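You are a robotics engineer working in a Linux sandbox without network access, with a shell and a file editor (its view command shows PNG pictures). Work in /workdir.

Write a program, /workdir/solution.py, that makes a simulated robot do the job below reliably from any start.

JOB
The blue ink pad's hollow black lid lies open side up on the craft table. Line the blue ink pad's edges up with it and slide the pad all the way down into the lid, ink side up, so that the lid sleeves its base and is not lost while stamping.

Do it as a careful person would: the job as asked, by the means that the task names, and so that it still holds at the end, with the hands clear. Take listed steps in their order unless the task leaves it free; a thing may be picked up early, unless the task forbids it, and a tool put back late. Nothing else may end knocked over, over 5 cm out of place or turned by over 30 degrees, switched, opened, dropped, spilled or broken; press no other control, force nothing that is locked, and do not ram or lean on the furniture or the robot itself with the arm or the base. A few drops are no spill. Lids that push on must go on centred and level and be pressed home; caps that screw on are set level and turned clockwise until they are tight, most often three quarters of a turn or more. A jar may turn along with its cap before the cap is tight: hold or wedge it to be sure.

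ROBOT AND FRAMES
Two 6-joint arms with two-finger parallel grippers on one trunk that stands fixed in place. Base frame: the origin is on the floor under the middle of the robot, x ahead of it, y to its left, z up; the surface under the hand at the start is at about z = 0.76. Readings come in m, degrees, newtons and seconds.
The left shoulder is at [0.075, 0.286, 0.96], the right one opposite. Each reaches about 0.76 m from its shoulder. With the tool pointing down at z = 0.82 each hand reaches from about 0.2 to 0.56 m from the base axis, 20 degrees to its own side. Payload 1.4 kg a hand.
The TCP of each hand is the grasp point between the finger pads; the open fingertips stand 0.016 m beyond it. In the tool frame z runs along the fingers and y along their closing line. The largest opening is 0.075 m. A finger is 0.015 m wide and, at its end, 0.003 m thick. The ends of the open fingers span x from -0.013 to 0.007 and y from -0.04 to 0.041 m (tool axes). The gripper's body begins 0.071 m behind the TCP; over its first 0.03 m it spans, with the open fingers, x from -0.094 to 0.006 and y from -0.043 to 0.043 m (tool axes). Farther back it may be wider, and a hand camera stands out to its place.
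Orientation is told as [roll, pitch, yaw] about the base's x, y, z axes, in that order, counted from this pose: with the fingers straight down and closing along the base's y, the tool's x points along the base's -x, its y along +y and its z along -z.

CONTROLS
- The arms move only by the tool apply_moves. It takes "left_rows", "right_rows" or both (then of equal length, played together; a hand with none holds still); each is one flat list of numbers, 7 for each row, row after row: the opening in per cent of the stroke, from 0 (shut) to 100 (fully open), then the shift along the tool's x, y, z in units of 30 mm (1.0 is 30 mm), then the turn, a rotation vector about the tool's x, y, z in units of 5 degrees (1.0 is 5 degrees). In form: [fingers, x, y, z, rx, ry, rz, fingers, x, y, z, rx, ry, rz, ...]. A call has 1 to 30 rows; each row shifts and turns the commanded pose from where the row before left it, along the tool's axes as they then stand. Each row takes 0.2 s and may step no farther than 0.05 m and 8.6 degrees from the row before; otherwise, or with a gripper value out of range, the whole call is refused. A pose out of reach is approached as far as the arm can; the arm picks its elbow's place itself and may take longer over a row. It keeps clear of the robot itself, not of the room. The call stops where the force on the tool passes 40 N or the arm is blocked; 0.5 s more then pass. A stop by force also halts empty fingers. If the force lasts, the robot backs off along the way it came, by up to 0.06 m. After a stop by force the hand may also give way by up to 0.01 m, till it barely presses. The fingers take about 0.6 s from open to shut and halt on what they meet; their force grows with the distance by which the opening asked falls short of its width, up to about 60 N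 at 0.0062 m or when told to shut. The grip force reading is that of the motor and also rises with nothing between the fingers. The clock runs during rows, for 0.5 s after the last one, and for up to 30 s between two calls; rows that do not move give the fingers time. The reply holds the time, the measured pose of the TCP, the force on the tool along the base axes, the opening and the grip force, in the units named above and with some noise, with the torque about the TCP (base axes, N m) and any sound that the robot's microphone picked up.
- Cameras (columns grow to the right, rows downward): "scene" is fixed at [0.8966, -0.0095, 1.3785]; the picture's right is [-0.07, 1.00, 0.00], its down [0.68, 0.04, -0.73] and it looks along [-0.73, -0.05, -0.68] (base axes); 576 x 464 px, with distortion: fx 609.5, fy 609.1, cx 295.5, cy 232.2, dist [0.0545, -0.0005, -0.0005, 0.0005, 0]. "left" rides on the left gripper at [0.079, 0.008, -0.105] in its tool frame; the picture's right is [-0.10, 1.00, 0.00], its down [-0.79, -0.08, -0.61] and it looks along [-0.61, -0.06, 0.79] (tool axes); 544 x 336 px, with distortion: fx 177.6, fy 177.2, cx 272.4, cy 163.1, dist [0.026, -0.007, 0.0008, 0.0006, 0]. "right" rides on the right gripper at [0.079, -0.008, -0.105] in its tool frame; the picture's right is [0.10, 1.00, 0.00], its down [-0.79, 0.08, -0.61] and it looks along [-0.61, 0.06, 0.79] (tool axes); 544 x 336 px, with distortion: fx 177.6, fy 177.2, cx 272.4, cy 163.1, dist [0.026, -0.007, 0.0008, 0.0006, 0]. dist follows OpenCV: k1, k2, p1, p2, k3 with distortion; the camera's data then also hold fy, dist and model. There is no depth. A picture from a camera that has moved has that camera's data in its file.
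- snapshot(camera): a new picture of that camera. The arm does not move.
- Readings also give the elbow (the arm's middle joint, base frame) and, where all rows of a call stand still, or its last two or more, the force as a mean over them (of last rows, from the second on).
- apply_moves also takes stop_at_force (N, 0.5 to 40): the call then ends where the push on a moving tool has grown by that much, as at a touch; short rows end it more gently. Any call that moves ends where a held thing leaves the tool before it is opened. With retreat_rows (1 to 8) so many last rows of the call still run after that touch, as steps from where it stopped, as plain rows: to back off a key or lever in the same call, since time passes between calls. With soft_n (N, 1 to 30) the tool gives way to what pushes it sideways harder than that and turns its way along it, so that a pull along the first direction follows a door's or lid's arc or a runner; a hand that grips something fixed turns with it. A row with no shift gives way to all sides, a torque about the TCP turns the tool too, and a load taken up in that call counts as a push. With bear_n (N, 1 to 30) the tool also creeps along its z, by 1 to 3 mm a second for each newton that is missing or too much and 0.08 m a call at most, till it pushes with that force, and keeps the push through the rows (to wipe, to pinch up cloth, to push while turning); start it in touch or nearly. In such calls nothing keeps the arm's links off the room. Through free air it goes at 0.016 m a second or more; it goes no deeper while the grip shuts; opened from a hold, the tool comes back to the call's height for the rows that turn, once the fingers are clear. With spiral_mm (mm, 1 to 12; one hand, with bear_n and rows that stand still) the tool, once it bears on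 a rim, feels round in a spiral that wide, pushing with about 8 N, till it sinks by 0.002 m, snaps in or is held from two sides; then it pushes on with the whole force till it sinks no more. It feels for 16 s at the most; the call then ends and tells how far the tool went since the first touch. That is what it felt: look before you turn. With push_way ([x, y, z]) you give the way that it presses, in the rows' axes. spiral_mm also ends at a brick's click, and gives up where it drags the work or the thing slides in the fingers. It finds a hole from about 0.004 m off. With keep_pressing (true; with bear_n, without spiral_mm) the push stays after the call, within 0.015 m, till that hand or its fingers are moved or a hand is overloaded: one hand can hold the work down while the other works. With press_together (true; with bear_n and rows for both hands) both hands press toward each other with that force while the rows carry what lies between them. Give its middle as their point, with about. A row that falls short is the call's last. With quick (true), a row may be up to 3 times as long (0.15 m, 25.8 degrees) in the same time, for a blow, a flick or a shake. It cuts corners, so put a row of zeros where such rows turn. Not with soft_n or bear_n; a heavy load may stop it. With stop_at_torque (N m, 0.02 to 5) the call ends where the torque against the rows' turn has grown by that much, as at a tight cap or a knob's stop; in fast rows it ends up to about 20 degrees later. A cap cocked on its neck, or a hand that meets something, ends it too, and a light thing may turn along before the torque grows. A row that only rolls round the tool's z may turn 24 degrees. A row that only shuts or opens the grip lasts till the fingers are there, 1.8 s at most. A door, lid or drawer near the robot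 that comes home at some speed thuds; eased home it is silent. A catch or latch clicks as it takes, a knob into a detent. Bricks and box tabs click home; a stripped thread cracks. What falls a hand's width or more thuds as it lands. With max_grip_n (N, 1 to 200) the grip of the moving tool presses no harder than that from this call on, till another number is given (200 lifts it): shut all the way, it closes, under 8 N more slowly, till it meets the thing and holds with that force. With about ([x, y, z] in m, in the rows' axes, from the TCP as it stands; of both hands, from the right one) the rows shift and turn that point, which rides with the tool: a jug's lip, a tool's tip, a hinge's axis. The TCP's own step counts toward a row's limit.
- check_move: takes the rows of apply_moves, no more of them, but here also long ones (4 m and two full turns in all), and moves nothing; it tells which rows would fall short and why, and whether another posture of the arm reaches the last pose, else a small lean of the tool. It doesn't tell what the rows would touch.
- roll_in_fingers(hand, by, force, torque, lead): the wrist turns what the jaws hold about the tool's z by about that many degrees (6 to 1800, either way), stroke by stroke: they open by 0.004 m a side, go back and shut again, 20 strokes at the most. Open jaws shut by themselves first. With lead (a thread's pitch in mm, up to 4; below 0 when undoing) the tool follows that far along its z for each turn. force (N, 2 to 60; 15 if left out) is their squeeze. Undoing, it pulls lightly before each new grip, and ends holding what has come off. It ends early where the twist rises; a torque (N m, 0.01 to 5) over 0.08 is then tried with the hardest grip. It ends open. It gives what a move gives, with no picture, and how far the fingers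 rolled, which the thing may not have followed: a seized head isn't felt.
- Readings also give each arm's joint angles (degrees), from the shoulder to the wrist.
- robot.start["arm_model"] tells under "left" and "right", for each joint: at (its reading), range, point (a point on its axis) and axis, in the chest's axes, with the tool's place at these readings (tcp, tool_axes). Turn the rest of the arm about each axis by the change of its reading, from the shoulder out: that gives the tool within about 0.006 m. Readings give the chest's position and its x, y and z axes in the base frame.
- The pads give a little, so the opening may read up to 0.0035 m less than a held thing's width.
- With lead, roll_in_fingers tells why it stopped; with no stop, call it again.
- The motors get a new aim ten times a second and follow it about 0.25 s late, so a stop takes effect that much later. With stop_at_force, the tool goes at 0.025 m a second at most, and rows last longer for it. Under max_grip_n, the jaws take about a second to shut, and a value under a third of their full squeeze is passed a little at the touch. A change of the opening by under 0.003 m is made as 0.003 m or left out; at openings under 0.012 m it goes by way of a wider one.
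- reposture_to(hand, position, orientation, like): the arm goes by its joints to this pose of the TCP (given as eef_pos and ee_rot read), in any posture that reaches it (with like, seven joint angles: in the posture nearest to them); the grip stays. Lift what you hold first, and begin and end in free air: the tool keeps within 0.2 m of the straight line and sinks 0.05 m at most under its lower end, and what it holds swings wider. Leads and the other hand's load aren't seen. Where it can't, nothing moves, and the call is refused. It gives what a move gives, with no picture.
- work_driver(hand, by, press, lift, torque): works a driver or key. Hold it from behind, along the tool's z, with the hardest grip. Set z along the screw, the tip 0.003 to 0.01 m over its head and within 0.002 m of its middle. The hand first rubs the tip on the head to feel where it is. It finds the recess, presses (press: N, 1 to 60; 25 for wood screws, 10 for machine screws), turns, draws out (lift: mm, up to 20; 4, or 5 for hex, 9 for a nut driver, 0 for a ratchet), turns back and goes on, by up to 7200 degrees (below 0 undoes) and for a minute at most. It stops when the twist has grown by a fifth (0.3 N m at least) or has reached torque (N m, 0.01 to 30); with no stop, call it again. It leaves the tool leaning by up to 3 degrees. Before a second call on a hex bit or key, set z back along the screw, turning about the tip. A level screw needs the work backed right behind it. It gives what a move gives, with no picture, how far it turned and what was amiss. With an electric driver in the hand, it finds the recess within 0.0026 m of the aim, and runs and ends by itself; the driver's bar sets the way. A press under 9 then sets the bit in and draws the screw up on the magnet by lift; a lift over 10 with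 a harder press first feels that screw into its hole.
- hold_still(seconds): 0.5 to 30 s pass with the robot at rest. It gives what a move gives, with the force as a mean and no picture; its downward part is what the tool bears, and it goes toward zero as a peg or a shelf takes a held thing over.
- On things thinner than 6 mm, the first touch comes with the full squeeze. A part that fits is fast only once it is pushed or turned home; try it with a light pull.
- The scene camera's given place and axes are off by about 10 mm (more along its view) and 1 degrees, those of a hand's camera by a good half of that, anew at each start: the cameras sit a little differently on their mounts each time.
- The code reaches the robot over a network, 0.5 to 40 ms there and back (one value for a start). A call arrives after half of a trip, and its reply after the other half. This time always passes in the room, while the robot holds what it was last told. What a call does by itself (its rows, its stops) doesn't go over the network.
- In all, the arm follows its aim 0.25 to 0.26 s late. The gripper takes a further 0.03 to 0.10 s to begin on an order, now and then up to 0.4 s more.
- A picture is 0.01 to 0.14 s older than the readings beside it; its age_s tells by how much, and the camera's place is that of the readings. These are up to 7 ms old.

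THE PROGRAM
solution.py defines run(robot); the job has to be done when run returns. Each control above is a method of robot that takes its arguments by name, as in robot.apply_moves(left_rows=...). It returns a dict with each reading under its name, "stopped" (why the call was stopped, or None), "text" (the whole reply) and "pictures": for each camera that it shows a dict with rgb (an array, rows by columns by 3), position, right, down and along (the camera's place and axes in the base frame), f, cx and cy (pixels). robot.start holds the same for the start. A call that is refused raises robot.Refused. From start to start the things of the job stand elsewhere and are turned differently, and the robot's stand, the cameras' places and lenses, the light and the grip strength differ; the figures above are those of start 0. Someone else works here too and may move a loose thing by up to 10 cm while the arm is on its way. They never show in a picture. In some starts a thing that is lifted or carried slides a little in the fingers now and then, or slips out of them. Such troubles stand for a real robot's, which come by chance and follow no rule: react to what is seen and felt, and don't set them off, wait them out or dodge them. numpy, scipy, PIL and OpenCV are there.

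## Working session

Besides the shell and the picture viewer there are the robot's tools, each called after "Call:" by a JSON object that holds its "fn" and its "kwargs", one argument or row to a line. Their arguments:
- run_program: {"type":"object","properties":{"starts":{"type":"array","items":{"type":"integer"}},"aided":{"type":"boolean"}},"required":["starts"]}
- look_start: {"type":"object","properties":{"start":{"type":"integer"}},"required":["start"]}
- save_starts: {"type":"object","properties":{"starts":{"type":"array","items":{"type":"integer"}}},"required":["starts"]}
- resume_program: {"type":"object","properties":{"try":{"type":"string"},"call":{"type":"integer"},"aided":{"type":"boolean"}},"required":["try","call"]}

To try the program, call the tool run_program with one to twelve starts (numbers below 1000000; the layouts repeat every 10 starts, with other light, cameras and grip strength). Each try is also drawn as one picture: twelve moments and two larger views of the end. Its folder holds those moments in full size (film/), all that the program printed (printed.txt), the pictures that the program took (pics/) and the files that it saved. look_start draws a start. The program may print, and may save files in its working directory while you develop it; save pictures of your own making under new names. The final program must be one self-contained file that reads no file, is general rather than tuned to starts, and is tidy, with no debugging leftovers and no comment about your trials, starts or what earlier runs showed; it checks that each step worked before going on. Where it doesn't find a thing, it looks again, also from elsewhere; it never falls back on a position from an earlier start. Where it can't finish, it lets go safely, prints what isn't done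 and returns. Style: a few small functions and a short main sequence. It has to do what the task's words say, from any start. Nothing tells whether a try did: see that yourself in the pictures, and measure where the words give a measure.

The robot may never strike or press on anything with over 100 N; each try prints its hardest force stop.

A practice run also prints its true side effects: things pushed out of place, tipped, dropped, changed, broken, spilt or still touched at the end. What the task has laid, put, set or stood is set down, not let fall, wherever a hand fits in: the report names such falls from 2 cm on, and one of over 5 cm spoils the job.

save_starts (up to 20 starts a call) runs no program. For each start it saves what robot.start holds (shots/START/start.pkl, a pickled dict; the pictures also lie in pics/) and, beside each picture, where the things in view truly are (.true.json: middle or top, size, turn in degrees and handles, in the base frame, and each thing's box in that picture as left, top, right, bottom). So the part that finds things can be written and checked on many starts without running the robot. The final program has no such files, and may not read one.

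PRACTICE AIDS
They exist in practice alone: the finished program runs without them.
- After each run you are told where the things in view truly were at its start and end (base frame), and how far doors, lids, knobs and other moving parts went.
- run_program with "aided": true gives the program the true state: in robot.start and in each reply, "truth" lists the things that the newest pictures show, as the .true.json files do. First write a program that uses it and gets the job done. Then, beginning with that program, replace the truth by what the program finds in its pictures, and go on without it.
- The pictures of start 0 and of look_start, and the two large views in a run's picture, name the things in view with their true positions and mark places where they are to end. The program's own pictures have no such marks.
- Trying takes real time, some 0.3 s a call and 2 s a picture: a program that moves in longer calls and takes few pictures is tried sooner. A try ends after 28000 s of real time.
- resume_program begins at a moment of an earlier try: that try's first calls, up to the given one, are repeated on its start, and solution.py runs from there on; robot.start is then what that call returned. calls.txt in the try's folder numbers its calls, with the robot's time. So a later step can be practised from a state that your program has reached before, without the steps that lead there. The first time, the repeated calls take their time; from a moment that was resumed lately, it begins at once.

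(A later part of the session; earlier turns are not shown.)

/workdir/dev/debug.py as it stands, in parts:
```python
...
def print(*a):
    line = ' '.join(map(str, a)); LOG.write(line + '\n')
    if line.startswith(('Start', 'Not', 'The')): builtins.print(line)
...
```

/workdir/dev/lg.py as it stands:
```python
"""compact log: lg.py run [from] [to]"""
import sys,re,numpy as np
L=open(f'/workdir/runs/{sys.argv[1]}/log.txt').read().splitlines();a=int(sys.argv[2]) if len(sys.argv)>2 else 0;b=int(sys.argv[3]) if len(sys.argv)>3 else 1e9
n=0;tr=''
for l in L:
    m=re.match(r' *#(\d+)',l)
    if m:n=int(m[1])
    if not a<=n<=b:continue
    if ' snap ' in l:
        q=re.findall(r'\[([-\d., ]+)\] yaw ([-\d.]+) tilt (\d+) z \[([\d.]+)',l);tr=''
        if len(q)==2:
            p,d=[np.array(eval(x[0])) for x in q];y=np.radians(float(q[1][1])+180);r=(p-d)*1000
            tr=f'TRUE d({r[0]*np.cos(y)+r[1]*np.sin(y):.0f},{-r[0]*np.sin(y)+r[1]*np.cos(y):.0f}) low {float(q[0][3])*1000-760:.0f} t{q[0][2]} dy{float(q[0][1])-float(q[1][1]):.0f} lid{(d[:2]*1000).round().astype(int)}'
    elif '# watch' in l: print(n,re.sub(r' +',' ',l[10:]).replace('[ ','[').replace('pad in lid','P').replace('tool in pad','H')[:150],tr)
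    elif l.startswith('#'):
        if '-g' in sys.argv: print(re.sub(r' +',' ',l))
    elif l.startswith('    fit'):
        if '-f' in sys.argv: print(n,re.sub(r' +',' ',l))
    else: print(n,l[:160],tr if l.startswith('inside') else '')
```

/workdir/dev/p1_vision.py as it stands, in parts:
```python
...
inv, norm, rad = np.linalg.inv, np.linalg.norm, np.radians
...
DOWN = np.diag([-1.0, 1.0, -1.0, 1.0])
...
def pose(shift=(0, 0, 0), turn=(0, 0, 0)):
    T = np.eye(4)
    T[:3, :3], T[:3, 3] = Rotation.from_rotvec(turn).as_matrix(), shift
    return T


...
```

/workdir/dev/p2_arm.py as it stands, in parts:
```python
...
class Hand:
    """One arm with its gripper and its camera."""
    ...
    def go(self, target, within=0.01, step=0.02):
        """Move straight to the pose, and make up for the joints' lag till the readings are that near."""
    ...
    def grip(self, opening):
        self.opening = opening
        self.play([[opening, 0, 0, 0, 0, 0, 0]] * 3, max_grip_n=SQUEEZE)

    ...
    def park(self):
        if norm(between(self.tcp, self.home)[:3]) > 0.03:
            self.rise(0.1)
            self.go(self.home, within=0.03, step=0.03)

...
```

```bash
cd /workdir && sed -e 's/  */ /g' -e 's/then \[[-0. ]*\]//' runs/009_start20/printed.txt | head -135
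```

```text
zero [0. 0. 0. 0. 0. 0.] [ 0. 0.1 0. 0. -0.1 -0.1] [-0.09 0.44 0.4 ] then [ 0. 0. -0.1 0. 0. 0. ]
zero [0. 0. 0. 0. 0. 0.] [ 0. 0.1 -0.1 0. -0.1 -0.1] [-0.09 0.44 0.4 ] 
zero [0. 0. 0. 0. 0. 0.] [ 0. 0.1 -0.1 0. -0.1 -0.1] [-0.02 0.32 0.4 ] 
zero [0. 0. 0. 0. 0. 0.] [ 0. 0.1 -0.1 0. -0.1 -0.1] [0.07 0.29 0.4 ] then [0.1 0. 0. 0. 0. 0. ]
j0 [0.3 0. 0. 0. 0. 0. ] [ 0.3 0.1 -0.1 0. -0.1 0.1] [1.99 0.51 0.51] then [0. 0. 0. 0. 0. 0.1]
j0 [0.6 0. 0. 0. 0. 0. ] [ 0.6 0.5 -0.5 0.3 -0.1 0.1] [4.73 1.13 2.32] 
j0 [0.9 0. 0. 0. 0. 0. ] [ 0.9 0.7 -0.8 0.4 -0.1 0.2] [7.7 1.38 2.34] 
j0 [1.2 0. 0. 0. 0. 0. ] [ 1.3 0.7 -0.9 0.1 0.1 0.2] [10.77 0.88 2.06] 
j0 [1.5 0. 0. 0. 0. 0. ] [ 1.5 0.7 -0.6 0. 0.1 0.3] [12.98 1.84 3.37] then [0.1 0. 0. 0. 0. 0. ]
j0 [1.8 0. 0. 0. 0. 0. ] [ 1.9 1.1 -1.6 0.9 0.1 0.3] [15.67 2.99 2.38] 
j0 [2.1 0. 0. 0. 0. 0. ] [ 2.1 1.1 -1.6 0.9 0.1 0.3] [17.93 3.33 2.59] 
j0 [2.4 0. 0. 0. 0. 0. ] [ 2.5 1.1 -1.4 0.6 0.2 0.3] [20.75 3.82 3.91] then [ 0. 0. 0. 0. 0. -0.1]
j0 [2.1 0. 0. 0. 0. 0. ] [ 2.4 1.1 -1.2 0.2 0.2 0.2] [19.79 2.94 4.2 ] 
j0 [1.8 0. 0. 0. 0. 0. ] [ 2.1 1.2 -0.4 0. 0.2 0.4] [17.37 5.23 8.49] then [ 0. -0.1 0. 0. 0. -0.1]
j0 [1.5 0. 0. 0. 0. 0. ] [ 2. 1.1 -0.7 0.2 0.2 0.3] [16.25 4.08 6.89] 
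j0 [1.2 0. 0. 0. 0. 0. ] [ 1.7 1.1 -1.2 0.5 0.2 0.3] [14.1 2.58 4.67] 
j0 [0.9 0. 0. 0. 0. 0. ] [ 1.3 1.1 -1.1 0.3 0.2 0.3] [10.54 1.24 5.06] 
j0 [0.6 0. 0. 0. 0. 0. ] [ 1. 1.1 -1.1 0.3 0.2 0.2] [7.77 0.94 5.24] 
j0 [0.3 0. 0. 0. 0. 0. ] [ 0.7 1.1 -0.3 -0.2 0.2 0.3] [4.78 1.83 8.73] then [0. 0.1 0. 0. 0. 0. ]
j0 [0. 0. 0. 0. 0. 0.] [ 0.4 1.1 -0.6 0.4 0.2 0.3] [2.18 2.52 7.51] 
j0 [-0.3 0. 0. 0. 0. 0. ] [ 0.2 1.1 -0.4 0. 0.3 0.3] [0.46 1.11 8.4 ] then [0. 0. 0. 0.1 0. 0. ]
j0 [-0.6 0. 0. 0. 0. 0. ] [-0.1 1.1 -0.4 0. 0.3 0.2] [-2.09 0.85 8.49] 
j0 [-0.9 0. 0. 0. 0. 0. ] [-0.4 1.1 -1.2 0.4 0.3 0.3] [-4.51 -1.71 4.68] 
j0 [-1.2 0. 0. 0. 0. 0. ] [-0.8 1.1 -0.8 0.1 0.3 0.3] [-8.24 -2.07 6.36] then [0. 0.1 0. 0. 0. 0. ]
j0 [-0.9 0. 0. 0. 0. 0. ] [-0.6 1.1 -0.6 0.2 0.3 0.3] [-7.01 -0.54 7.46] 
j0 [-0.6 0. 0. 0. 0. 0. ] [-0.5 1.3 -2. 0.9 0.3 0.4] [-5.68 -3.05 2.97] 
j0 [-0.3 0. 0. 0. 0. 0. ] [-0.2 1.4 -0.3 -0.2 0.3 0.5] [-3.15 0.41 10.58] 
j0 [0. 0. 0. 0. 0. 0.] [ 0.3 1.4 -0.3 -0.1 0.3 0.5] [ 0.76 1.54 10.9 ] then [ 0. -0.1 0. 0. 0. 0. ]
j3 [0. 0. 0.3 0. 0. 0. ] [ 0.2 1.3 -0.4 0.4 0.3 0.5] [-0.01 3.3 10.3 ] 
j3 [0. 0. 0.6 0. 0. 0. ] [ 0.2 1.3 -0.2 0.1 0.3 0.4] [-0.46 2.79 10.9 ] then [0. 0.1 0.1 0. 0. 0.1]
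j3 [0. 0. 0.9 0. 0. 0. ] [0.2 1.3 0. 0.4 0.3 0.5] [-0.32 4.51 11.7 ] then [ 0. 0.1 -0.1 0. 0. 0. ]
j3 [0. 0. 1.2 0. 0. 0. ] [0.2 1.4 0.2 0.3 0.3 0.5] [-0.38 5.46 12.7 ] 
j3 [0. 0. 1.5 0. 0. 0. ] [0.2 1.4 0.7 0.1 0.3 0.5] [-0.4 6.6 15. ] then [ 0. 0. 0.5 -0.1 0. 0. ]
j3 [0. 0. 1.8 0. 0. 0. ] [ 0.2 1.4 -0.1 1.1 0.3 0.5] [-0.69 7.41 12.4 ] then [0. 0.1 0. 0. 0. 0. ]
j3 [0. 0. 2.1 0. 0. 0. ] [0.2 1.5 0.8 0.5 0.3 0.4] [-1.27 9.21 16.69] then [0. 0. 0. 0. 0. 0.1]
j3 [0. 0. 2.4 0. 0. 0. ] [0.2 1.5 1.5 0.6 0.3 0.5] [-1.36 12.85 19.89] then [ 0. 0. 0. -0.1 0. 0. ]
j3 [0. 0. 2.1 0. 0. 0. ] [0.2 1.5 0.5 1. 0.3 0.4] [-1.35 10.06 15.39] 
j3 [0. 0. 1.8 0. 0. 0. ] [0.2 1.5 0.5 0.7 0.3 0.5] [-0.89 8.69 15.5 ] 
j3 [0. 0. 1.5 0. 0. 0. ] [0.2 1.5 0.1 0.8 0.3 0.5] [-0.19 6.96 13.2 ] then [0.1 0. 0. 0. 0. 0. ]
j3 [0. 0. 1.2 0. 0. 0. ] [0.2 1.5 0.5 0.3 0.3 0.5] [-0.66 7.19 15.3 ] 
j3 [0. 0. 0.9 0. 0. 0. ] [ 0. 1.4 -0.5 0.4 0.2 0.4] [-1.33 2.61 10.19] then [ 0.1 0. 0.3 -0.1 0. 0. ]
j3 [0. 0. 0.6 0. 0. 0. ] [ 0.2 1.4 -0.1 0.2 0.3 0.4] [-0.5 3.84 12.3 ] then [ 0. 0. 0. -0.1 0. 0. ]
j3 [0. 0. 0.3 0. 0. 0. ] [ 0.2 1.4 -1.1 0.7 0.3 0.4] [0.13 1.82 7.5 ] 
j3 [0. 0. 0. 0. 0. 0.] [ 0.2 1.3 -1.4 0.7 0.3 0.4] [0.58 0.36 6. ] then [0. 0.1 0. 0. 0. 0. ]
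j3 [ 0. 0. -0.3 0. 0. 0. ] [ 0.3 1.3 -1.2 0.3 0.3 0.4] [ 1. -0.79 6.31] then [0. 0.1 0. 0. 0. 0. ]
j3 [ 0. 0. -0.6 0. 0. 0. ] [ 0.1 1.3 -2.6 1.1 0.2 0.4] [ 0.41 -3.52 0.1 ] then [ 0.1 0.1 -0.1 0. 0.1 0. ]
j3 [ 0. 0. -0.9 0. 0. 0. ] [ 0.2 1.4 -2.7 1.1 0.3 0.4] [ 1.18 -3.73 0.51] then [ 0. -0.1 0. -0.1 0. 0. ]
j3 [ 0. 0. -1.2 0. 0. 0. ] [ 0.2 1.4 -2.3 0.5 0.2 0.4] [ 1.26 -4.58 2.11] then [0.1 0. 0. 0. 0.1 0. ]
j3 [ 0. 0. -0.9 0. 0. 0. ] [ 0.3 1.4 -1.8 0.2 0.3 0.4] [ 1.17 -3.31 4.31] 
j3 [ 0. 0. -0.6 0. 0. 0. ] [ 0.2 1.4 -1.7 0.5 0.3 0.4] [ 0.85 -2.19 4.2 ] then [ 0. 0. -0.1 0. 0. 0. ]
j3 [ 0. 0. -0.3 0. 0. 0. ] [ 0.3 1.4 -1.5 0.4 0.3 0.4] [ 1.02 -1.11 5.91] then [-0.1 0. 0. -0.1 0. 0. ]
j3 [0. 0. 0. 0. 0. 0.] [ 0.3 1.4 -1.1 0.3 0.3 0.4] [1.41 0.03 7.81] then [-0.1 0. 0.1 0. 0. 0. ]
j4 [0. 0. 0. 0.3 0. 0. ] [ 0.2 1.4 -0.8 0.4 0.3 0.4] [-0.08 1.46 8.9 ] 
j4 [0. 0. 0. 0.6 0. 0. ] [ 0.2 1.4 -0.9 0.9 0.3 0.4] [0.19 3.25 8.4 ] 
j4 [0. 0. 0. 0.9 0. 0. ] [ 0.2 1.4 -0.9 1.3 0.3 0.4] [-0.07 4.97 8.1 ] then [ 0. 0. -0.1 0. 0. 0. ]
j4 [0. 0. 0. 1.2 0. 0. ] [ 0.2 1.4 -1. 1.8 0.3 0.4] [-0.4 6.09 7.6 ] 
j4 [0. 0. 0. 1.5 0. 0. ] [ 0.2 1.3 -1.9 2.5 0.3 0.4] [-0.48 5.29 3.8 ] then [ 0. 0. 0. -0.1 0. 0. ]
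j4 [0. 0. 0. 1.8 0. 0. ] [ 0.2 1.4 -1.5 2.2 0.3 0.4] [-0.9 5.71 5.3 ] then [0. 0. 0.1 0. 0. 0. ]
j4 [0. 0. 0. 2.1 0. 0. ] [ 0.2 1.4 -2.1 3. 0.3 0.4] [-0.44 6.63 3.1 ] then [0. 0. 0. 0.1 0. 0. ]
j4 [0. 0. 0. 2.4 0. 0. ] [ 0.3 1.4 -1.9 3.4 0.4 0.4] [-0.48 9.64 4.2 ] then [-0.1 0. 0. 0. 0. 0. ]
j4 [0. 0. 0. 2.1 0. 0. ] [ 0.2 1.4 -2. 3.5 0.4 0.4] [-1.23 9.52 3.99] 
j4 [0. 0. 0. 1.8 0. 0. ] [ 0.2 1.5 -1.1 2.2 0.3 0.4] [-1.18 7.85 8.19] 
j4 [0. 0. 0. 1.5 0. 0. ] [ 0.2 1.5 -1.5 2.5 0.3 0.4] [-0.93 7.17 6.3 ] then [ 0. -0.1 -0.1 0. 0. 0. ]
j4 [0. 0. 0. 1.2 0. 0. ] [ 0.3 1.5 -1.4 2. 0.4 0.4] [-0.34 6.29 7.2 ] then [ 0. -0.1 0. 0. 0. 0. ]
j4 [0. 0. 0. 0.9 0. 0. ] [ 0.2 1.4 -1.3 1.3 0.3 0.4] [-0.16 3.45 7.4 ] then [0. 0.1 0.1 0. 0. 0. ]
j4 [0. 0. 0. 0.6 0. 0. ] [ 0.3 1.5 -1.2 1.4 0.3 0.4] [0.33 4.14 7.6 ] then [-0.1 -0.1 -0.3 0.1 0. 0. ]
j4 [0. 0. 0. 0.3 0. 0. ] [ 0.3 1.5 -1.4 1.1 0.4 0.5] [0.84 2.15 6.9 ] then [ 0. -0.1 0. 0. 0. -0.1]
j4 [0. 0. 0. 0. 0. 0.] [ 0.2 1.4 -0.9 0.3 0.3 0.4] [-0.21 0.56 8.8 ] then [0. 0.1 0. 0. 0. 0. ]
j4 [ 0. 0. 0. -0.3 0. 0. ] [ 0.2 1.4 -1.2 0.5 0.3 0.4] [0.08 0.07 7.4 ] 
j4 [ 0. 0. 0. -0.6 0. 0. ] [ 0.2 1.4 -1.3 0. 0.3 0.4] [ 0.2 -2.23 7.1 ] 
j4 [ 0. 0. 0. -0.9 0. 0. ] [ 0.3 1.4 -1.3 -0.2 0.5 0.4] [ 0.85 -2.92 6.9 ] then [ 0. 0. 0. 0.1 -0.1 0. ]
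j4 [ 0. 0. 0. -1.2 0. 0. ] [ 0.2 1.4 -0.8 -0.8 0.4 0.4] [ 1. -3.48 8.81] 
j4 [ 0. 0. 0. -0.9 0. 0. ] [ 0.2 1.4 -0.9 -0.3 0.4 0.4] [ 0.49 -1.9 8.2 ] then [ 0. -0.1 0. 0. 0. 0. ]
j4 [ 0. 0. 0. -0.6 0. 0. ] [ 0.2 1.3 -0.9 -0.3 0.4 0.4] [ 0.65 -2.46 7.8 ] then [0. 0.1 0. 0. 0. 0. ]
j4 [ 0. 0. 0. -0.3 0. 0. ] [ 0.3 1.3 -1. 0. 0.4 0.4] [ 0.7 -0.71 7.7 ] 
j4 [0. 0. 0. 0. 0. 0.] [ 0.3 1.3 -1. 0.4 0.4 0.4] [0.53 0.57 7.2 ] then [0. 0. 0. 0.1 0. 0. ]
j1 [0. 0.3 0. 0. 0. 0. ] [ 0.3 1.3 -1. 0.5 0.4 0.4] [0.51 0.89 7.3 ] 
j1 [0. 0.6 0. 0. 0. 0. ] [ 0.3 1.6 -1.4 0.8 0.4 0.4] [0.34 1.45 8.3 ] 
j1 [0. 0.9 0. 0. 0. 0. ] [ 0.3 1.7 -1.3 0.7 0.4 0.4] [0.65 1.47 9.8 ] 
j1 [0. 1.2 0. 0. 0. 0. ] [ 0.2 1.7 -1.3 0.4 0.4 0.4] [0.27 0.43 9.7 ] then [0. 0.1 0. 0. 0. 0. ]
j1 [0. 1.5 0. 0. 0. 0. ] [ 0.3 2. -1.4 0.8 0.4 0.4] [ 0.64 1.88 11.9 ] then [0. 0.1 0. 0. 0. 0. ]
j1 [0. 1.8 0. 0. 0. 0. ] [ 0.3 2.3 -1. 0.7 0.4 0.4] [-0.12 4.56 16.2 ] 
j1 [0. 2.1 0. 0. 0. 0. ] [ 0.3 2.4 -1. 0.4 0.4 0.4] [ 0.44 2.76 16. ] 
j1 [0. 2.4 0. 0. 0. 0. ] [ 0.3 2.6 -0.8 0.2 0.4 0.4] [ 0.12 3.56 18.8 ] then [0. 0. 0. 0.1 0. 0. ]
j1 [0. 2.1 0. 0. 0. 0. ] [ 0.3 3.2 -1.8 1. 0.4 0.4] [ 0.36 4.12 19.9 ] 
j1 [0. 1.8 0. 0. 0. 0. ] [ 0.3 3.2 -1.7 0.6 0.4 0.4] [ 0.22 2.81 20.3 ] 
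j1 [0. 1.5 0. 0. 0. 0. ] [ 0.3 3.2 -1.8 0.7 0.4 0.4] [-0.16 2.91 19.6 ] then [0. 0. 0. 0.2 0. 0. ]
j1 [0. 1.2 0. 0. 0. 0. ] [ 0.2 3.1 -1.7 0.4 0.3 0.4] [-0.34 1.82 19.5 ] then [0. 0. 0.1 0.1 0.1 0. ]
j1 [0. 0.9 0. 0. 0. 0. ] [ 0.2 3.1 -2.1 1.1 0.3 0.4] [-0.1 3.1 17.9] 
j1 [0. 0.6 0. 0. 0. 0. ] [ 0.2 2.4 -0.6 0.1 0.4 0.4] [-0.44 3.4 17.9 ] then [ 0. -0.1 0. 0. 0. 0.1]
j1 [0. 0.3 0. 0. 0. 0. ] [ 0.2 2.3 -1.4 0.7 0.4 0.4] [ 0.03 2.35 13.8 ] 
j1 [0. 0. 0. 0. 0. 0.] [ 0.3 2.2 -2. 0.8 0.4 0.5] [ 0.72 -0.2 10.4 ] 
j1 [ 0. -0.3 0. 0. 0. 0. ] [ 0.3 2.2 -2.2 1.3 0.4 0.4] [0.31 1.35 9.9 ] then [ 0. 0. 0. -0.1 0. 0.1]
j1 [ 0. -0.6 0. 0. 0. 0. ] [ 0.3 2. -1.8 1. 0.4 0.5] [0.84 1.01 9.3 ] then [ 0. -0.1 0. 0. 0. 0. ]
j1 [ 0. -0.9 0. 0. 0. 0. ] [ 0.3 1. -0.9 0.3 0.3 0.4] [1.45 0.13 5.51] then [0. 0. 0. 0. 0.1 0.1]
j1 [ 0. -1.2 0. 0. 0. 0. ] [ 0.3 0.9 -1.2 0.6 0.4 0.5] [ 1.14 -0.31 2.91] then [-0.1 0. 0. 0.1 0. 0. ]
j1 [ 0. -0.9 0. 0. 0. 0. ] [ 0.2 1. -0.9 0.3 0.4 0.5] [ 0.65 -0.59 4.5 ] then [ 0. -0.1 0. 0. 0. 0. ]
j1 [ 0. -0.6 0. 0. 0. 0. ] [ 0.2 0.8 -0.6 0.4 0.3 0.4] [0.08 0.8 4.7 ] then [0. 0. 0. 0. 0.1 0. ]
j1 [ 0. -0.3 0. 0. 0. 0. ] [ 0.3 0.9 -1.2 0.8 0.4 0.5] [1.01 0.76 2.81] then [ 0. -0.1 -0.4 0.1 0. 0. ]
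j1 [0. 0. 0. 0. 0. 0.] [ 0.4 0.8 -1.2 0.3 0.4 0.5] [ 1.72 -1.28 2.61] then [-0.1 0.1 0.2 0. 0. 0. ]
ax1 [ 0.01 -0.44 0.85 -0.41 0. 0.01] [ 0.3 0.9 -0.7 0.2 0.4 0.5] [0.97 0.25 5.11] 
ax1 [ 0.03 -0.87 1.68 -0.81 0. 0.03] [ 0.3 0.8 1. -0.4 0.4 0.5] [ 0.61 4.48 11.4 ] 
ax1 [ 0.04 -1.29 2.49 -1.2 0. 0.04] [ 0.3 0.3 2. -1.1 0.4 0.5] [ 0.5 5.64 12.4 ] then [0. 0.1 0. 0. 0. 0. ]
ax1 [ 0.06 -1.7 3.28 -1.58 0. 0.06] [ 0.3 0.4 2.1 -1.1 0.4 0.5] [ 0.45 5.86 12.6 ] then [ 0. -0.1 0.2 -0.1 0. 0. ]
ax1 [ 0.07 -2.1 4.05 -1.94 0. 0.07] [ 0.3 -0.2 3.2 -1.6 0.4 0.5] [ 0.15 7.08 13. ] 
ax1 [ 0.08 -2.49 4.8 -2.3 0. 0.08] [ 0.2 -0.4 3.6 -1.9 0.4 0.5] [-0.72 7.31 13.1 ] then [0.1 0.1 0. 0. 0. 0. ]
ax1 [ 0.1 -2.88 5.53 -2.65 0. 0.1 ] [ 0.3 -0.9 4.6 -2.4 0.4 0.5] [ 0.04 8.66 13.5 ] 
ax1 [ 0.11 -3.26 6.25 -3. 0. 0.11] [ 0.3 -1.3 5.5 -2.8 0.4 0.5] [-0.2 10.07 13.6 ] 
ax1 [ 0.13 -3.63 6.96 -3.33 0. 0.13] [ 0.3 -1.8 6.2 -3.1 0.4 0.5] [ 0.03 10.94 12.8 ] 
ax1 [ 0.14 -3.99 7.65 -3.66 0. 0.14] [ 0.4 -2.1 7. -3.4 0.4 0.5] [ 0.27 12.63 13. ] then [ 0. -0.1 0. 0. 0. 0. ]
ax1 [ 0.13 -3.63 6.97 -3.34 0. 0.13] [ 0.4 -2.2 7. -3.4 0.4 0.5] [-0.19 12.86 12.8 ] 
ax1 [ 0.11 -3.27 6.28 -3.01 0. 0.11] [ 0.4 -2.2 6.3 -3.2 0.4 0.5] [ 0.18 10.28 10. ] 
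ax1 [ 0.1 -2.9 5.57 -2.67 0. 0.1 ] [ 0.4 -2.2 5.3 -2.8 0.4 0.5] [0.74 6.83 5.3 ] then [ 0. 0. 0. -0.1 0. 0. ]
ax1 [ 0.08 -2.52 4.85 -2.33 0. 0.08] [ 0.4 -2.2 4.6 -2.4 0.4 0.5] [1.28 5.66 2.21] then [ 0. 0. -0.2 0.1 0. 0. ]
ax1 [ 0.07 -2.14 4.12 -1.98 0. 0.07] [ 0.3 -2.1 4.1 -2.3 0.4 0.5] [0.44 4.43 1.4 ] 
ax1 [ 0.06 -1.75 3.37 -1.62 0. 0.06] [ 0.3 -1.8 3.5 -2. 0.4 0.5] [0.79 3.41 0.9 ] 
ax1 [ 0.04 -1.35 2.6 -1.26 0. 0.04] [ 0.3 -1.3 2.6 -1.5 0.4 0.5] [0.71 2.71 0.5 ] 
ax1 [ 0.03 -0.94 1.82 -0.88 0. 0.03] [ 0.3 -1. 2.1 -1.3 0.4 0.5] [1.13 1.56 1.61] 
ax1 [ 0.01 -0.52 1.02 -0.5 0. 0.01] [ 0.2 -0.4 0.9 -0.7 0.4 0.4] [0.27 0.24 0.9 ] then [ 0. -0.1 0. 0. 0. 0.1]
ax1 [-0. -0.09 0.19 -0.1 -0. -0. ] [ 0.3 0.1 0.1 -0.4 0.4 0.5] [ 0.76 -1.03 1.2 ] 
ax1 [-0.01 0.35 -0.66 0.31 -0. -0.01] [ 0.2 0.6 -1. 0.2 0.4 0.5] [ 0.4 -2.38 1.1 ] then [ 0.1 0. -0.1 0. 0. 0. ]
ax1 [-0.03 0.8 -1.53 0.73 -0. -0.03] [ 0.3 1.2 -2.2 0.8 0.4 0.5] [ 1.07 -3.39 0.61] 
ax1 [-0.04 1.26 -2.43 1.17 -0. -0.04] [ 0.2 1.5 -2.8 1. 0.4 0.5] [ 0.91 -3.97 1.1 ] 
ax1 [-0.06 1.74 -3.36 1.62 -0. -0.06] [ 0.3 2.2 -4.2 1.8 0.4 0.5] [ 1.23 -5.5 0.71] 
ax1 [-0.04 1.25 -2.4 1.15 -0. -0.04] [ 0.3 2.2 -4. 1.6 0.4 0.5] [ 1.3 -5.21 1.71] 
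ax1 [-0.03 0.77 -1.47 0.7 -0. -0.03] [ 0.3 2.2 -3.2 1.4 0.4 0.5] [ 0.98 -2.44 5.41] then [0. 0. 0.1 0.1 0. 0. ]
ax1 [-0.01 0.3 -0.57 0.27 -0. -0.01] [ 0.2 2.3 -2.4 1.2 0.4 0.4] [ 0.05 -0.03 9.6 ] then [ 0.1 -0.1 0. -0.1 0. 0.1]
ax1 [-0. -0.15 0.3 -0.15 -0. -0. ] [ 0.3 2.2 -2.3 1.1 0.4 0.5] [ 1.28 -0.04 9.61] then [0. 0.1 0. 0. 0. 0. ]
ax2 [-0. -0.13 0.5 -0.37 -0. -0. ] [ 0.2 2.2 -2.3 1. 0.4 0.5] [ 0.16 -0.37 9.8 ] then [0.1 0.1 0.1 0. 0. 0. ]
ax2 [ 0. -0.11 0.69 -0.58 -0. 0. ] [ 0.3 2.3 -2.2 1. 0.4 0.5] [ 0.62 -0.18 10.2 ] then [ 0. -0.1 0. 0. 0. 0. ]
ax2 [ 0. -0.09 0.88 -0.79 -0. 0. ] [ 0.3 2.2 -1.6 0.5 0.4 0.5] [ 1.01 0.54 12.51] then [0. 0.1 0. 0.1 0. 0. ]
ax2 [ 0. -0.07 1.07 -1. -0. 0. ] [ 0.3 2.3 -1. 0.2 0.4 0.5] [ 0.67 2.08 15.6 ] 
ax2 [ 0. -0.05 1.25 -1.2 -0. 0. ] [ 0.3 2.3 -1. 0. 0.4 0.5] [ 0.78 1.32 15.6 ] 
ax2 [ 0. -0.03 1.43 -1.41 -0. 0. ] [ 0.3 2.3 -1. 0. 0.4 0.5] [ 0.93 1.49 15.71] 
ax2 [ 0. -0. 1.61 -1.61 -0. 0. ] [ 0.2 2.2 -0.7 -0.4 0.4 0.5] [ 0.26 0.53 16.7 ] then [0.1 0.1 0.1 0. 0. 0. ]
```

```bash
cd /workdir && cat > dev/exp3.py <<'E'


def run(robot):
    np.set_printoptions(suppress=True, linewidth=200, precision=3)
    hands = [Hand(robot, s) for s in ('left', 'right')]
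    for h in hands: h.park()
    h = hands[0]
    def lid():
        return [t for t in robot.snapshot(camera='scene')['truth'] if t['name'] == 'ink pad lid'][0]['centre']
    c = lid(); h.grip(0)
    for _ in range(2):
        h.go(pose([c[0] - 0.01, c[1], 0.83], [0, 0, rad(75)]) @ DOWN, 0.003); c = lid()
    h.go(pose([c[0] - 0.01, c[1], 0.76 + 0.016 + 0.005], [0, 0, rad(75)]) @ DOWN, 0.003, 0.005)
    for k in range(1, 11):
        h.go(pose([c[0] - 0.01 - 0.0095 * k, c[1] + 0.003 * k, 0.76 + 0.016 + 0.005], [0, 0, rad(75)]) @ DOWN, 0.003, 0.005)
    h.park(); print(c, lid())
E
cat dev/p1_vision.py dev/p2_arm.py dev/exp3.py > solution.py
```

```text
(no output)
```

Call:
{"fn": "run_program", "kwargs": {
  "starts": [26],
  "aided": true
}}

```text
start 26: the program ran to its end; ended at 35 s after 27 calls; force stops 0; side effects: blue pad lid was pushed out of place; picture: runs/010_start26/film.png
truly, at the start (base frame, m): ink pad middle [0.375, -0.007, 0.767], turned -135.0 degrees; ink pad lid middle [0.495, 0.085, 0.765], turned -105.0 degrees; fine paint brush middle [0.457, -0.282, 0.763], turned -41.0 degrees; practice card middle [0.566, -0.155, 0.76], turned -131.0 degrees; thin paint brush middle [0.465, -0.302, 0.764], turned -38.0 degrees; medium paint brush middle [0.485, -0.295, 0.765], turned -45.0 degrees; thick paint brush middle [0.458, -0.321, 0.766], turned -30.0 degrees; narrow brush towel middle [0.488, -0.306, 0.76], its own corners [[0.433, -0.198, 0.76], [0.378, -0.255, 0.76], [0.543, -0.414, 0.762], [0.598, -0.357, 0.761]], 100% lying open; flat greeting card middle [0.651, -0.042, 0.76], turned -138.0 degrees; bottom-edge tape strip middle [0.325, -0.424, 0.764], turned -121.0 degrees; left-edge tape strip middle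 [0.414, -0.414, 0.764], turned 149.0 degrees; white wax crayon middle [0.382, -0.446, 0.768], turned 48.0 degrees; watercolour card middle [0.384, -0.46, 0.764], turned -121.0 degrees; small craft mat middle [0.385, -0.462, 0.762], turned -121.0 degrees; large craft mat middle [0.375, -0.464, 0.761], turned -133.0 degrees; sketching pencil middle [0.644, -0.318, 0.763], turned -53.0 degrees
truly, at the end (base frame, m): ink pad middle [0.375, -0.007, 0.767], turned -135.0 degrees; ink pad lid middle [0.42, 0.107, 0.765], turned -100.0 degrees; bottom-edge tape strip middle [0.325, -0.424, 0.764], turned -121.0 degrees; white wax crayon middle [0.382, -0.446, 0.768], turned 48.0 degrees; large craft mat middle [0.375, -0.464, 0.761], turned -133.0 degrees; watercolour card middle [0.384, -0.46, 0.764], turned -121.0 degrees; small craft mat middle [0.385, -0.462, 0.762], turned -121.0 degrees; right-edge tape strip middle [0.357, -0.508, 0.764], turned 149.0 degrees; left-edge tape strip middle [0.414, -0.414, 0.764], turned 149.0 degrees; crimson paint pan middle [0.205, -0.535, 0.766], turned -146.0 degrees; dark violet paint pan middle [0.188, -0.546, 0.766], turned -146.0 degrees; teal paint pan middle [0.224, -0.564, 0.766], turned -146.0 degrees; mixing flap middle [0.139, -0.522, 0.771], turned to 180.0 degrees (shut 0.0, open 180.0); ochre paint pan middle [0.207, -0.575, 0.766], turned -146.0 degrees; orange pan of yellow paint middle [0.172, -0.557, 0.766], turned -146.0 degrees; top-edge tape strip middle [0.443, -0.496, 0.764], turned -121.0 degrees
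truly, parts that move: mixing flap turns from 0 (shut) to 180 (open) degrees: 180 at the start, 180 to 180 on the way, 180 at the end
[0.495, 0.085, 0.765] [0.42, 0.107, 0.765]
```

```bash
cd /workdir && for r in 005_start20 006_start20 006_start21 006_start23 006_start29 007_start20 007_start29; do echo == $r; grep -n -B4 "left the tool" runs/$r/log.txt | cut -c1-200 | grep -v "fit " ; grep -c "^grip 0" runs/$r/log.txt; done; python3 dev/lg.py 007_start29 -g | head -60 | cut -c1-200
```

```text
== 005_start20
== 006_start20
== 006_start21
== 006_start23
== 006_start29
== 007_start20
2
== 007_start29
47-  # watch True gaps [  8.4 -81.4] depth -2.5 lean 0.0 pad in lid [  7.3 -82.6  15.2] [ 0.2 -2.4 -0.1] tool in pad [ -1.5  -0.  -23.8] [-0.2  1.1 -0.3]
48-#38 t 45.4 go left [0.5742 0.1688 0.8175] x1 err [-0.8 -8.5 10.5] [ 2.4  0.  -0.2] F [-5.8, 1.5, -1.1] w 0.0475 elbow 74.7
49:Starting over: the left arm was stopped: stopped in row 13 (left hand): the held thing left the tool; the commanded pose is now the measured one.
1grep: runs/005_start20/log.txt: No such file or directory
grep: runs/005_start20/log.txt: No such file or directory
grep: runs/006_start20/log.txt: No such file or directory
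grep: runs/006_start20/log.txt: No such file or directory
grep: runs/006_start21/log.txt: No such file or directory
grep: runs/006_start21/log.txt: No such file or directory
grep: runs/006_start23/log.txt: No such file or directory
grep: runs/006_start23/log.txt: No such file or directory
grep: runs/006_start29/log.txt: No such file or directory
grep: runs/006_start29/log.txt: No such file or directory
Traceback (most recent call last):
  File "/workdir/dev/lg.py", line 3, in <module>
    L=open(f'/workdir/runs/{sys.argv[1]}/log.txt').read().splitlines();a=int(sys.argv[2]) if len(sys.argv)>2 else 0;b=int(sys.argv[3]) if len(sys.argv)>3 else 1e9
                                                                         ~~~^^^^^^^^^^^^^
ValueError: invalid literal for int() with base 10: '-g'
```

View /workdir/runs/007_start29/film.png

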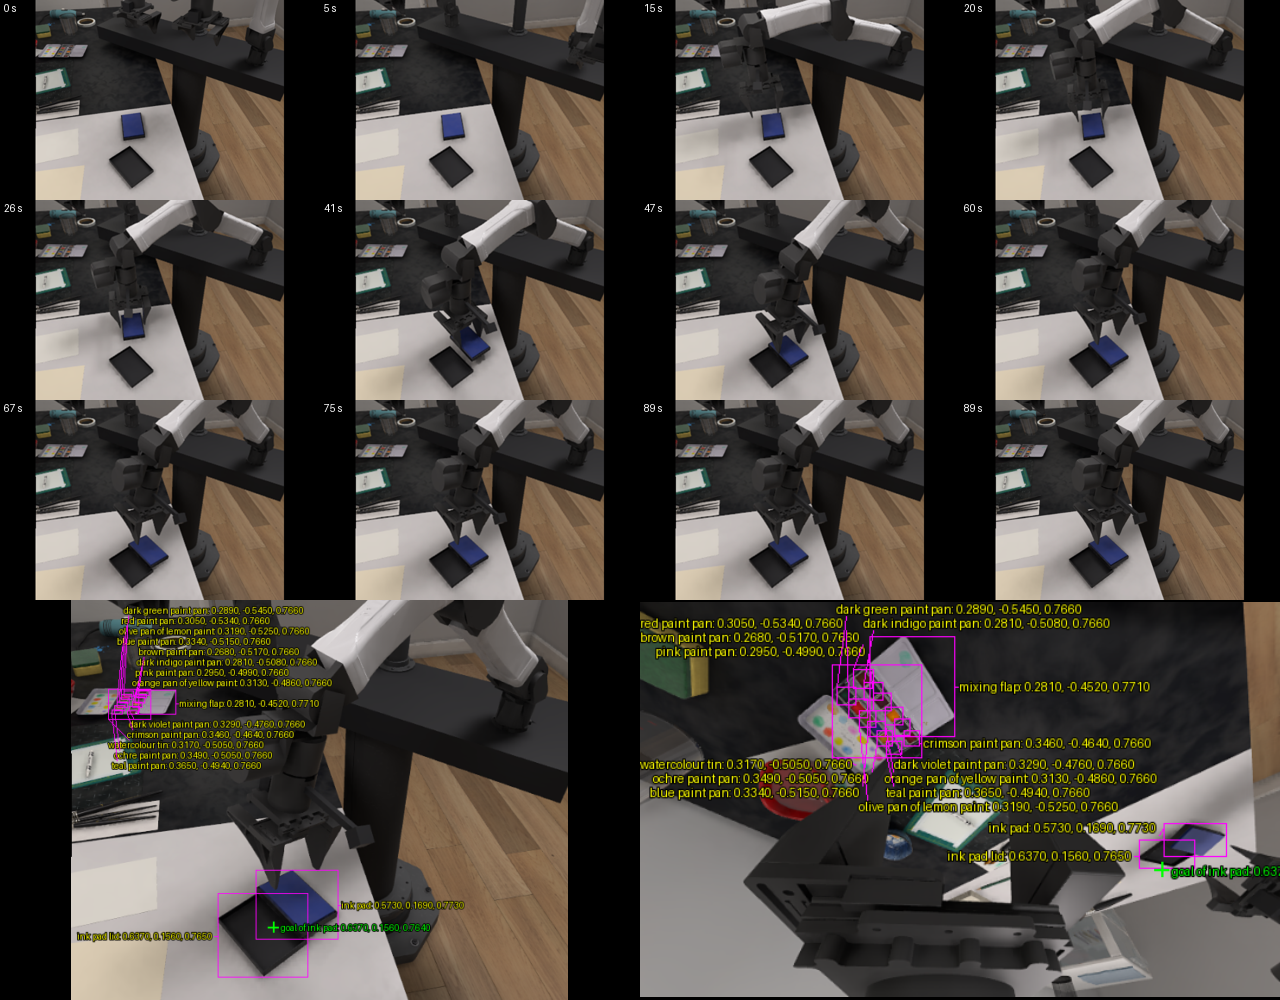

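```bash
cd /workdir && sed -n 1,56p runs/007_start29/log.txt | cut -c1-220 | sed 's/  */ /g'; for r in 006_start21 006_start23 006_start29; do echo == $r; grep -B6 "left the tool" runs/$r/printed.txt | grep -v "fit " | cut -c1-220| sed 's/  */ /g'; done
```

```text
#1 t 2.1 go left [0.28 0.4 0.98] x1 err [ 3.9 -0.3 0.7] [-0.3 0.3 -0.1] F [-3.7, -2.3, -1.7] w 0.0751 elbow 103.3
#2 t 5.0 go right [ 0.28 -0.4 0.98] x1 err [3.3 0.3 1.2] [ 0.3 0.4 -0. ] F [-4.2, 3.1, -2.3] w 0.0751 elbow 103.2
 #3 snap scene ink pad: [0.516, 0.064, 0.767] yaw -135.0 tilt 0 z [0.76, 0.774] ink pad lid: [0.636, 0.156, 0.765] yaw -105.0 tilt 0 z [0.76, 0.77]
 fit pad_edges r14 n 213 share 1.00 moved [2.6 1.4 0.1] [-0.3 -0.1 0.4]
 fit lid_edges r14 n 256 share 1.00 moved [0.6 1.3 2.4] [-0.6 -0.5 0.4]
choose left [531.8 51.8 760. ] [ -0. -0. -134.6] [652.9 145.9 760. ] [ -0. -0. -104.6] 10.0
#4 t 14.8 go left [0.5299 0.0499 0.8416] x1 err [ 4.6 3.5 -6. ] [-1.1 -0.1 -0.7] F [-10.3, 8.0, -0.8] w 0.0751 elbow 33.4
 #5 snap left ink pad: [0.516, 0.064, 0.767] yaw -135.0 tilt 0 z [0.76, 0.774] ink pad lid: [0.636, 0.156, 0.765] yaw -105.0 tilt 0 z [0.76, 0.77]
 fit finger_edges r20 n 146 share 0.85 moved [-3.6 -4.5 -3.2] [0.8 0.1 0. ]
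 fit finger_edges r14 n 146 share 0.85 moved [-3.6 -4.5 -3.2] [0.8 0.1 0. ]
 fit finger_edges r7 n 146 share 0.85 moved [-3.6 -4.5 -3.2] [0.8 0.1 0. ]
#6 t 15.6 go left [0.5299 0.0499 0.8416] x1 err [-1. -0.9 2.8] [ 0.5 -0.1 0.3] F [9.6, -5.3, -0.4] w 0.0751 elbow 34.6
 #7 snap left ink pad: [0.516, 0.064, 0.767] yaw -135.0 tilt 0 z [0.76, 0.774] ink pad lid: [0.636, 0.156, 0.765] yaw -105.0 tilt 0 z [0.76, 0.77]
 fit pad_edges r4 n 0 share 0.00 moved [0. 0. 0.] [ 0. 0. -0.]
 fit pad_edges r10 n 211 share 0.99 moved [ 10.2 -12.9 1.4] [ 3. -1.4 -2.1]
inside False [121.5 -93.5 0. ] [ 0. -0. -30.] t 15.6
#9 t 19.2 go left [0.5145 0.0566 0.8173] x2 err [ 0.1 -1.4 2. ] [ 0.4 -0.1 -0. ] F [-2.8, 2.0, -2.2] w 0.0751 elbow 55.4
 #10 snap left ink pad: [0.516, 0.064, 0.767] yaw -135.0 tilt 0 z [0.76, 0.774] ink pad lid: [0.636, 0.156, 0.765] yaw -105.0 tilt 0 z [0.76, 0.77]
 fit pad_edges r4 n 214 share 1.00 moved [-2.5 -0.4 1.8] [-0.3 0. 0.3]
#13 t 21.9 go left [0.5164 0.0577 0.804 ] x3 err [ 0.3 -0.3 1.6] [ 0. -0.2 -0.1] F [-6.3, 3.7, 1.3] w 0.0751 elbow 55.6
 #14 snap left ink pad: [0.516, 0.064, 0.767] yaw -135.0 tilt 0 z [0.76, 0.774] ink pad lid: [0.636, 0.156, 0.765] yaw -105.0 tilt 0 z [0.76, 0.77]
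 fit pad_edges r4 n 214 share 1.00 moved [-0.5 -1.2 -1. ] [-0.3 0.2 -0.1]
#17 t 24.3 go left [0.5161 0.0583 0.7939] x3 err [-0.2 -1.3 1.5] [ 0.2 -0.2 -0.1] F [-6.4, 3.1, -1.2] w 0.0751 elbow 56.7
 #18 snap left ink pad: [0.516, 0.064, 0.767] yaw -135.0 tilt 0 z [0.76, 0.774] ink pad lid: [0.636, 0.156, 0.765] yaw -105.0 tilt 0 z [0.76, 0.77]
 fit pad_edges r4 n 207 share 0.97 moved [ 0.3 -0.2 0.2] [-0.2 0. -0.1]
#20 t 25.8 go left [0.5159 0.0579 0.7881] x2 err [-0. 0.7 0.4] [-0.1 0.1 -0. ] F [-1.3, 1.6, 0.4] w 0.0751 elbow 56.1
 #21 snap left ink pad: [0.516, 0.064, 0.767] yaw -135.0 tilt 0 z [0.76, 0.774] ink pad lid: [0.636, 0.156, 0.765] yaw -105.0 tilt 0 z [0.76, 0.77]
 fit pad_edges r4 n 189 share 0.88 moved [ 1.5 0.5 -0.3] [-0.1 -0. -0.2]
#23 t 27.2 go left [0.5153 0.0563 0.7844] x2 err [0.8 0.8 0.5] [-0.3 0.1 0.2] F [0.4, 1.0, 2.0] w 0.0751 elbow 56.7
 #24 snap left ink pad: [0.516, 0.064, 0.767] yaw -135.0 tilt 0 z [0.76, 0.774] ink pad lid: [0.636, 0.156, 0.765] yaw -105.0 tilt 0 z [0.76, 0.77]
 fit pad_edges r4 n 177 share 0.83 moved [ 0.8 0.3 -0.1] [ 0.1 0. -0.1]
 fit pad_edges r10 n 177 share 0.83 moved [ 0.8 0.3 -0.1] [ 0.1 0. -0.1]
 fit pad_edges r20 n 177 share 0.83 moved [ 0.8 0.3 -0.1] [ 0.1 0. -0.1]
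#30 t 31.6 go left [0.5149 0.0555 0.7828] x6 err [-0.1 0.5 -0.8] [ 0.1 -0. -0. ] F [-2.8, 1.2, -0.9] w 0.0751 elbow 56.2
 #31 snap left ink pad: [0.516, 0.064, 0.767] yaw -135.0 tilt 0 z [0.76, 0.774] ink pad lid: [0.636, 0.156, 0.765] yaw -105.0 tilt 0 z [0.76, 0.77]
 fit pad_edges r4 n 182 share 0.85 moved [-0.4 -0.1 0.6] [-0.1 -0. 0.1]
grip 0 0.0672 28.7
#34 t 35.3 go left [0.5156 0.0554 0.8038] x2 err [-0. 0.5 -2.6] [ 0.1 -0. 0.1] F [-1.3, 0.3, -2.7] w 0.0672 elbow 53.8
#36 t 41.9 go left [0.5566 0.1676 0.7998] x2 err [ 0.2 -0.7 0.4] [ 0.1 -0. -0.2] F [-12.8, 3.6, 0.6] w 0.067 elbow 49.2
 #37 snap left ink pad: [0.555, 0.171, 0.782] yaw -105.0 tilt 2 z [0.772, 0.791] ink pad lid: [0.636, 0.156, 0.765] yaw -105.0 tilt 0 z [0.76, 0.77]
 fit pad_edges r4 n 165 share 0.77 moved [-1.1 0.8 -2.5] [ 0.1 -1.1 -0.2]
 fit pad_edges r10 n 165 share 0.77 moved [-1.1 0.8 -2.5] [ 0.1 -1.1 -0.2]
 fit pad_edges r20 n 165 share 0.77 moved [-1.1 0.8 -2.5] [ 0.1 -1.1 -0.2]
 fit lid_edges r4 n 157 share 0.77 moved [-6.6 -3.6 4.1] [-0.3 1.3 0.1]
 fit lid_edges r10 n 157 share 0.77 moved [-6.6 -3.6 4.1] [-0.3 1.3 0.1]
 fit lid_edges r20 n 157 share 0.77 moved [-6.6 -3.6 4.1] [-0.3 1.3 0.1]
 # watch True gaps [ 8.4 -81.4] depth -2.5 lean 0.0 pad in lid [ 7.3 -82.6 15.2] [ 0.2 -2.4 -0.1] tool in pad [ -1.5 -0. -23.8] [-0.2 1.1 -0.3]
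#38 t 45.4 go left [0.5742 0.1688 0.8175] x1 err [-0.8 -8.5 10.5] [ 2.4 0. -0.2] F [-5.8, 1.5, -1.1] w 0.0475 elbow 74.7
Starting over: the left arm was stopped: stopped in row 13 (left hand): the held thing left the tool; the commanded pose is now the measured one.
grip 100 0.0745 0.1
#41 t 48.3 go left [0.5689 0.1682 0.84 ] x2 err [-0.2 2.7 -3. ] [-0.5 -0. 0. ] F [1.3, 0.0, -1.2] w 0.0745 elbow 71.1
 #42 snap left ink pad: [0.573, 0.169, 0.773] yaw -105.0 tilt 10 z [0.76, 0.785] ink pad lid: [0.637, 0.156, 0.765] yaw -105.0 tilt 0 z [0.76, 0.771]
 fit pad_edges r14 n 214 share 1.00 moved [ 7.4 1.2 10. ] [-9.8 0.7 5.2]
 fit lid_edges r14 n 164 share 0.67 moved [5. 9.2 5.9] [-1.7 0.8 -1.9]
Starting over: the pad or the lid is out of reach.
grip 100 0.0745 0.0
== 006_start21
#22 t 21.5 go right [ 0.4397 -0.1501 0.784 ] x1 err [-0.4 0.5 -0.2] [-0.3 -0.1 0.1] F [0.9, -0.6, 0.5] w 0.0749 elbow 119.3
 #23 snap right ink pad: [0.445, -0.148, 0.767] yaw -135.0 tilt 0 z [0.76, 0.774] ink pad lid: [0.566, -0.057, 0.765] yaw -105.0 tilt 0 z [0.76, 0.77]
grip 0 0.0669 28.9
#26 t 25.6 go right [ 0.4402 -0.1488 0.8068] x2 err [-0.7 -0.4 -1.3] [0.1 0.3 0.2] F [0.3, -0.1, -2.0] w 0.0669 elbow 117.7
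#27 t 29.1 go right [ 0.4765 -0.0315 0.8062] x1 err [ 58.1 -4.2 -47.8] [10.6 -1.6 16.8] F [1.8, 0.4, -0.6] w 0.0141 elbow 107.3
the right arm was stopped: stopped in row 9 (right hand): the held thing left the tool; the commanded pose is now the measured one
== 006_start23
== 006_start29
#25 t 27.3 go left [0.5154 0.0568 0.7832] x3 err [ 0.1 0.8 -0.4] [-0.1 -0. 0. ] F [-5.3, 2.7, 1.1] w 0.0751 elbow 56.2
 #26 snap left ink pad: [0.516, 0.064, 0.767] yaw -135.0 tilt 0 z [0.76, 0.774] ink pad lid: [0.636, 0.156, 0.765] yaw -105.0 tilt 0 z [0.76, 0.77]
grip 0 0.0672 28.7
#29 t 31.3 go left [0.5161 0.0571 0.8058] x2 err [0.1 0.6 1.1] [ 0.5 -0.1 -0. ] F [-2.6, 3.1, -2.3] w 0.0672 elbow 52.6
#30 t 33.1 go left [0.5533 0.1658 0.8072] x1 err [-82.9 -2.5 4. ] [ 0.6 -0.4 21.6] F [-1.4, 0.8, -1.3] w 0.0527 elbow 54.0
the left arm was stopped: stopped in row 7 (left hand): the held thing left the tool; the commanded pose is now the measured one
```

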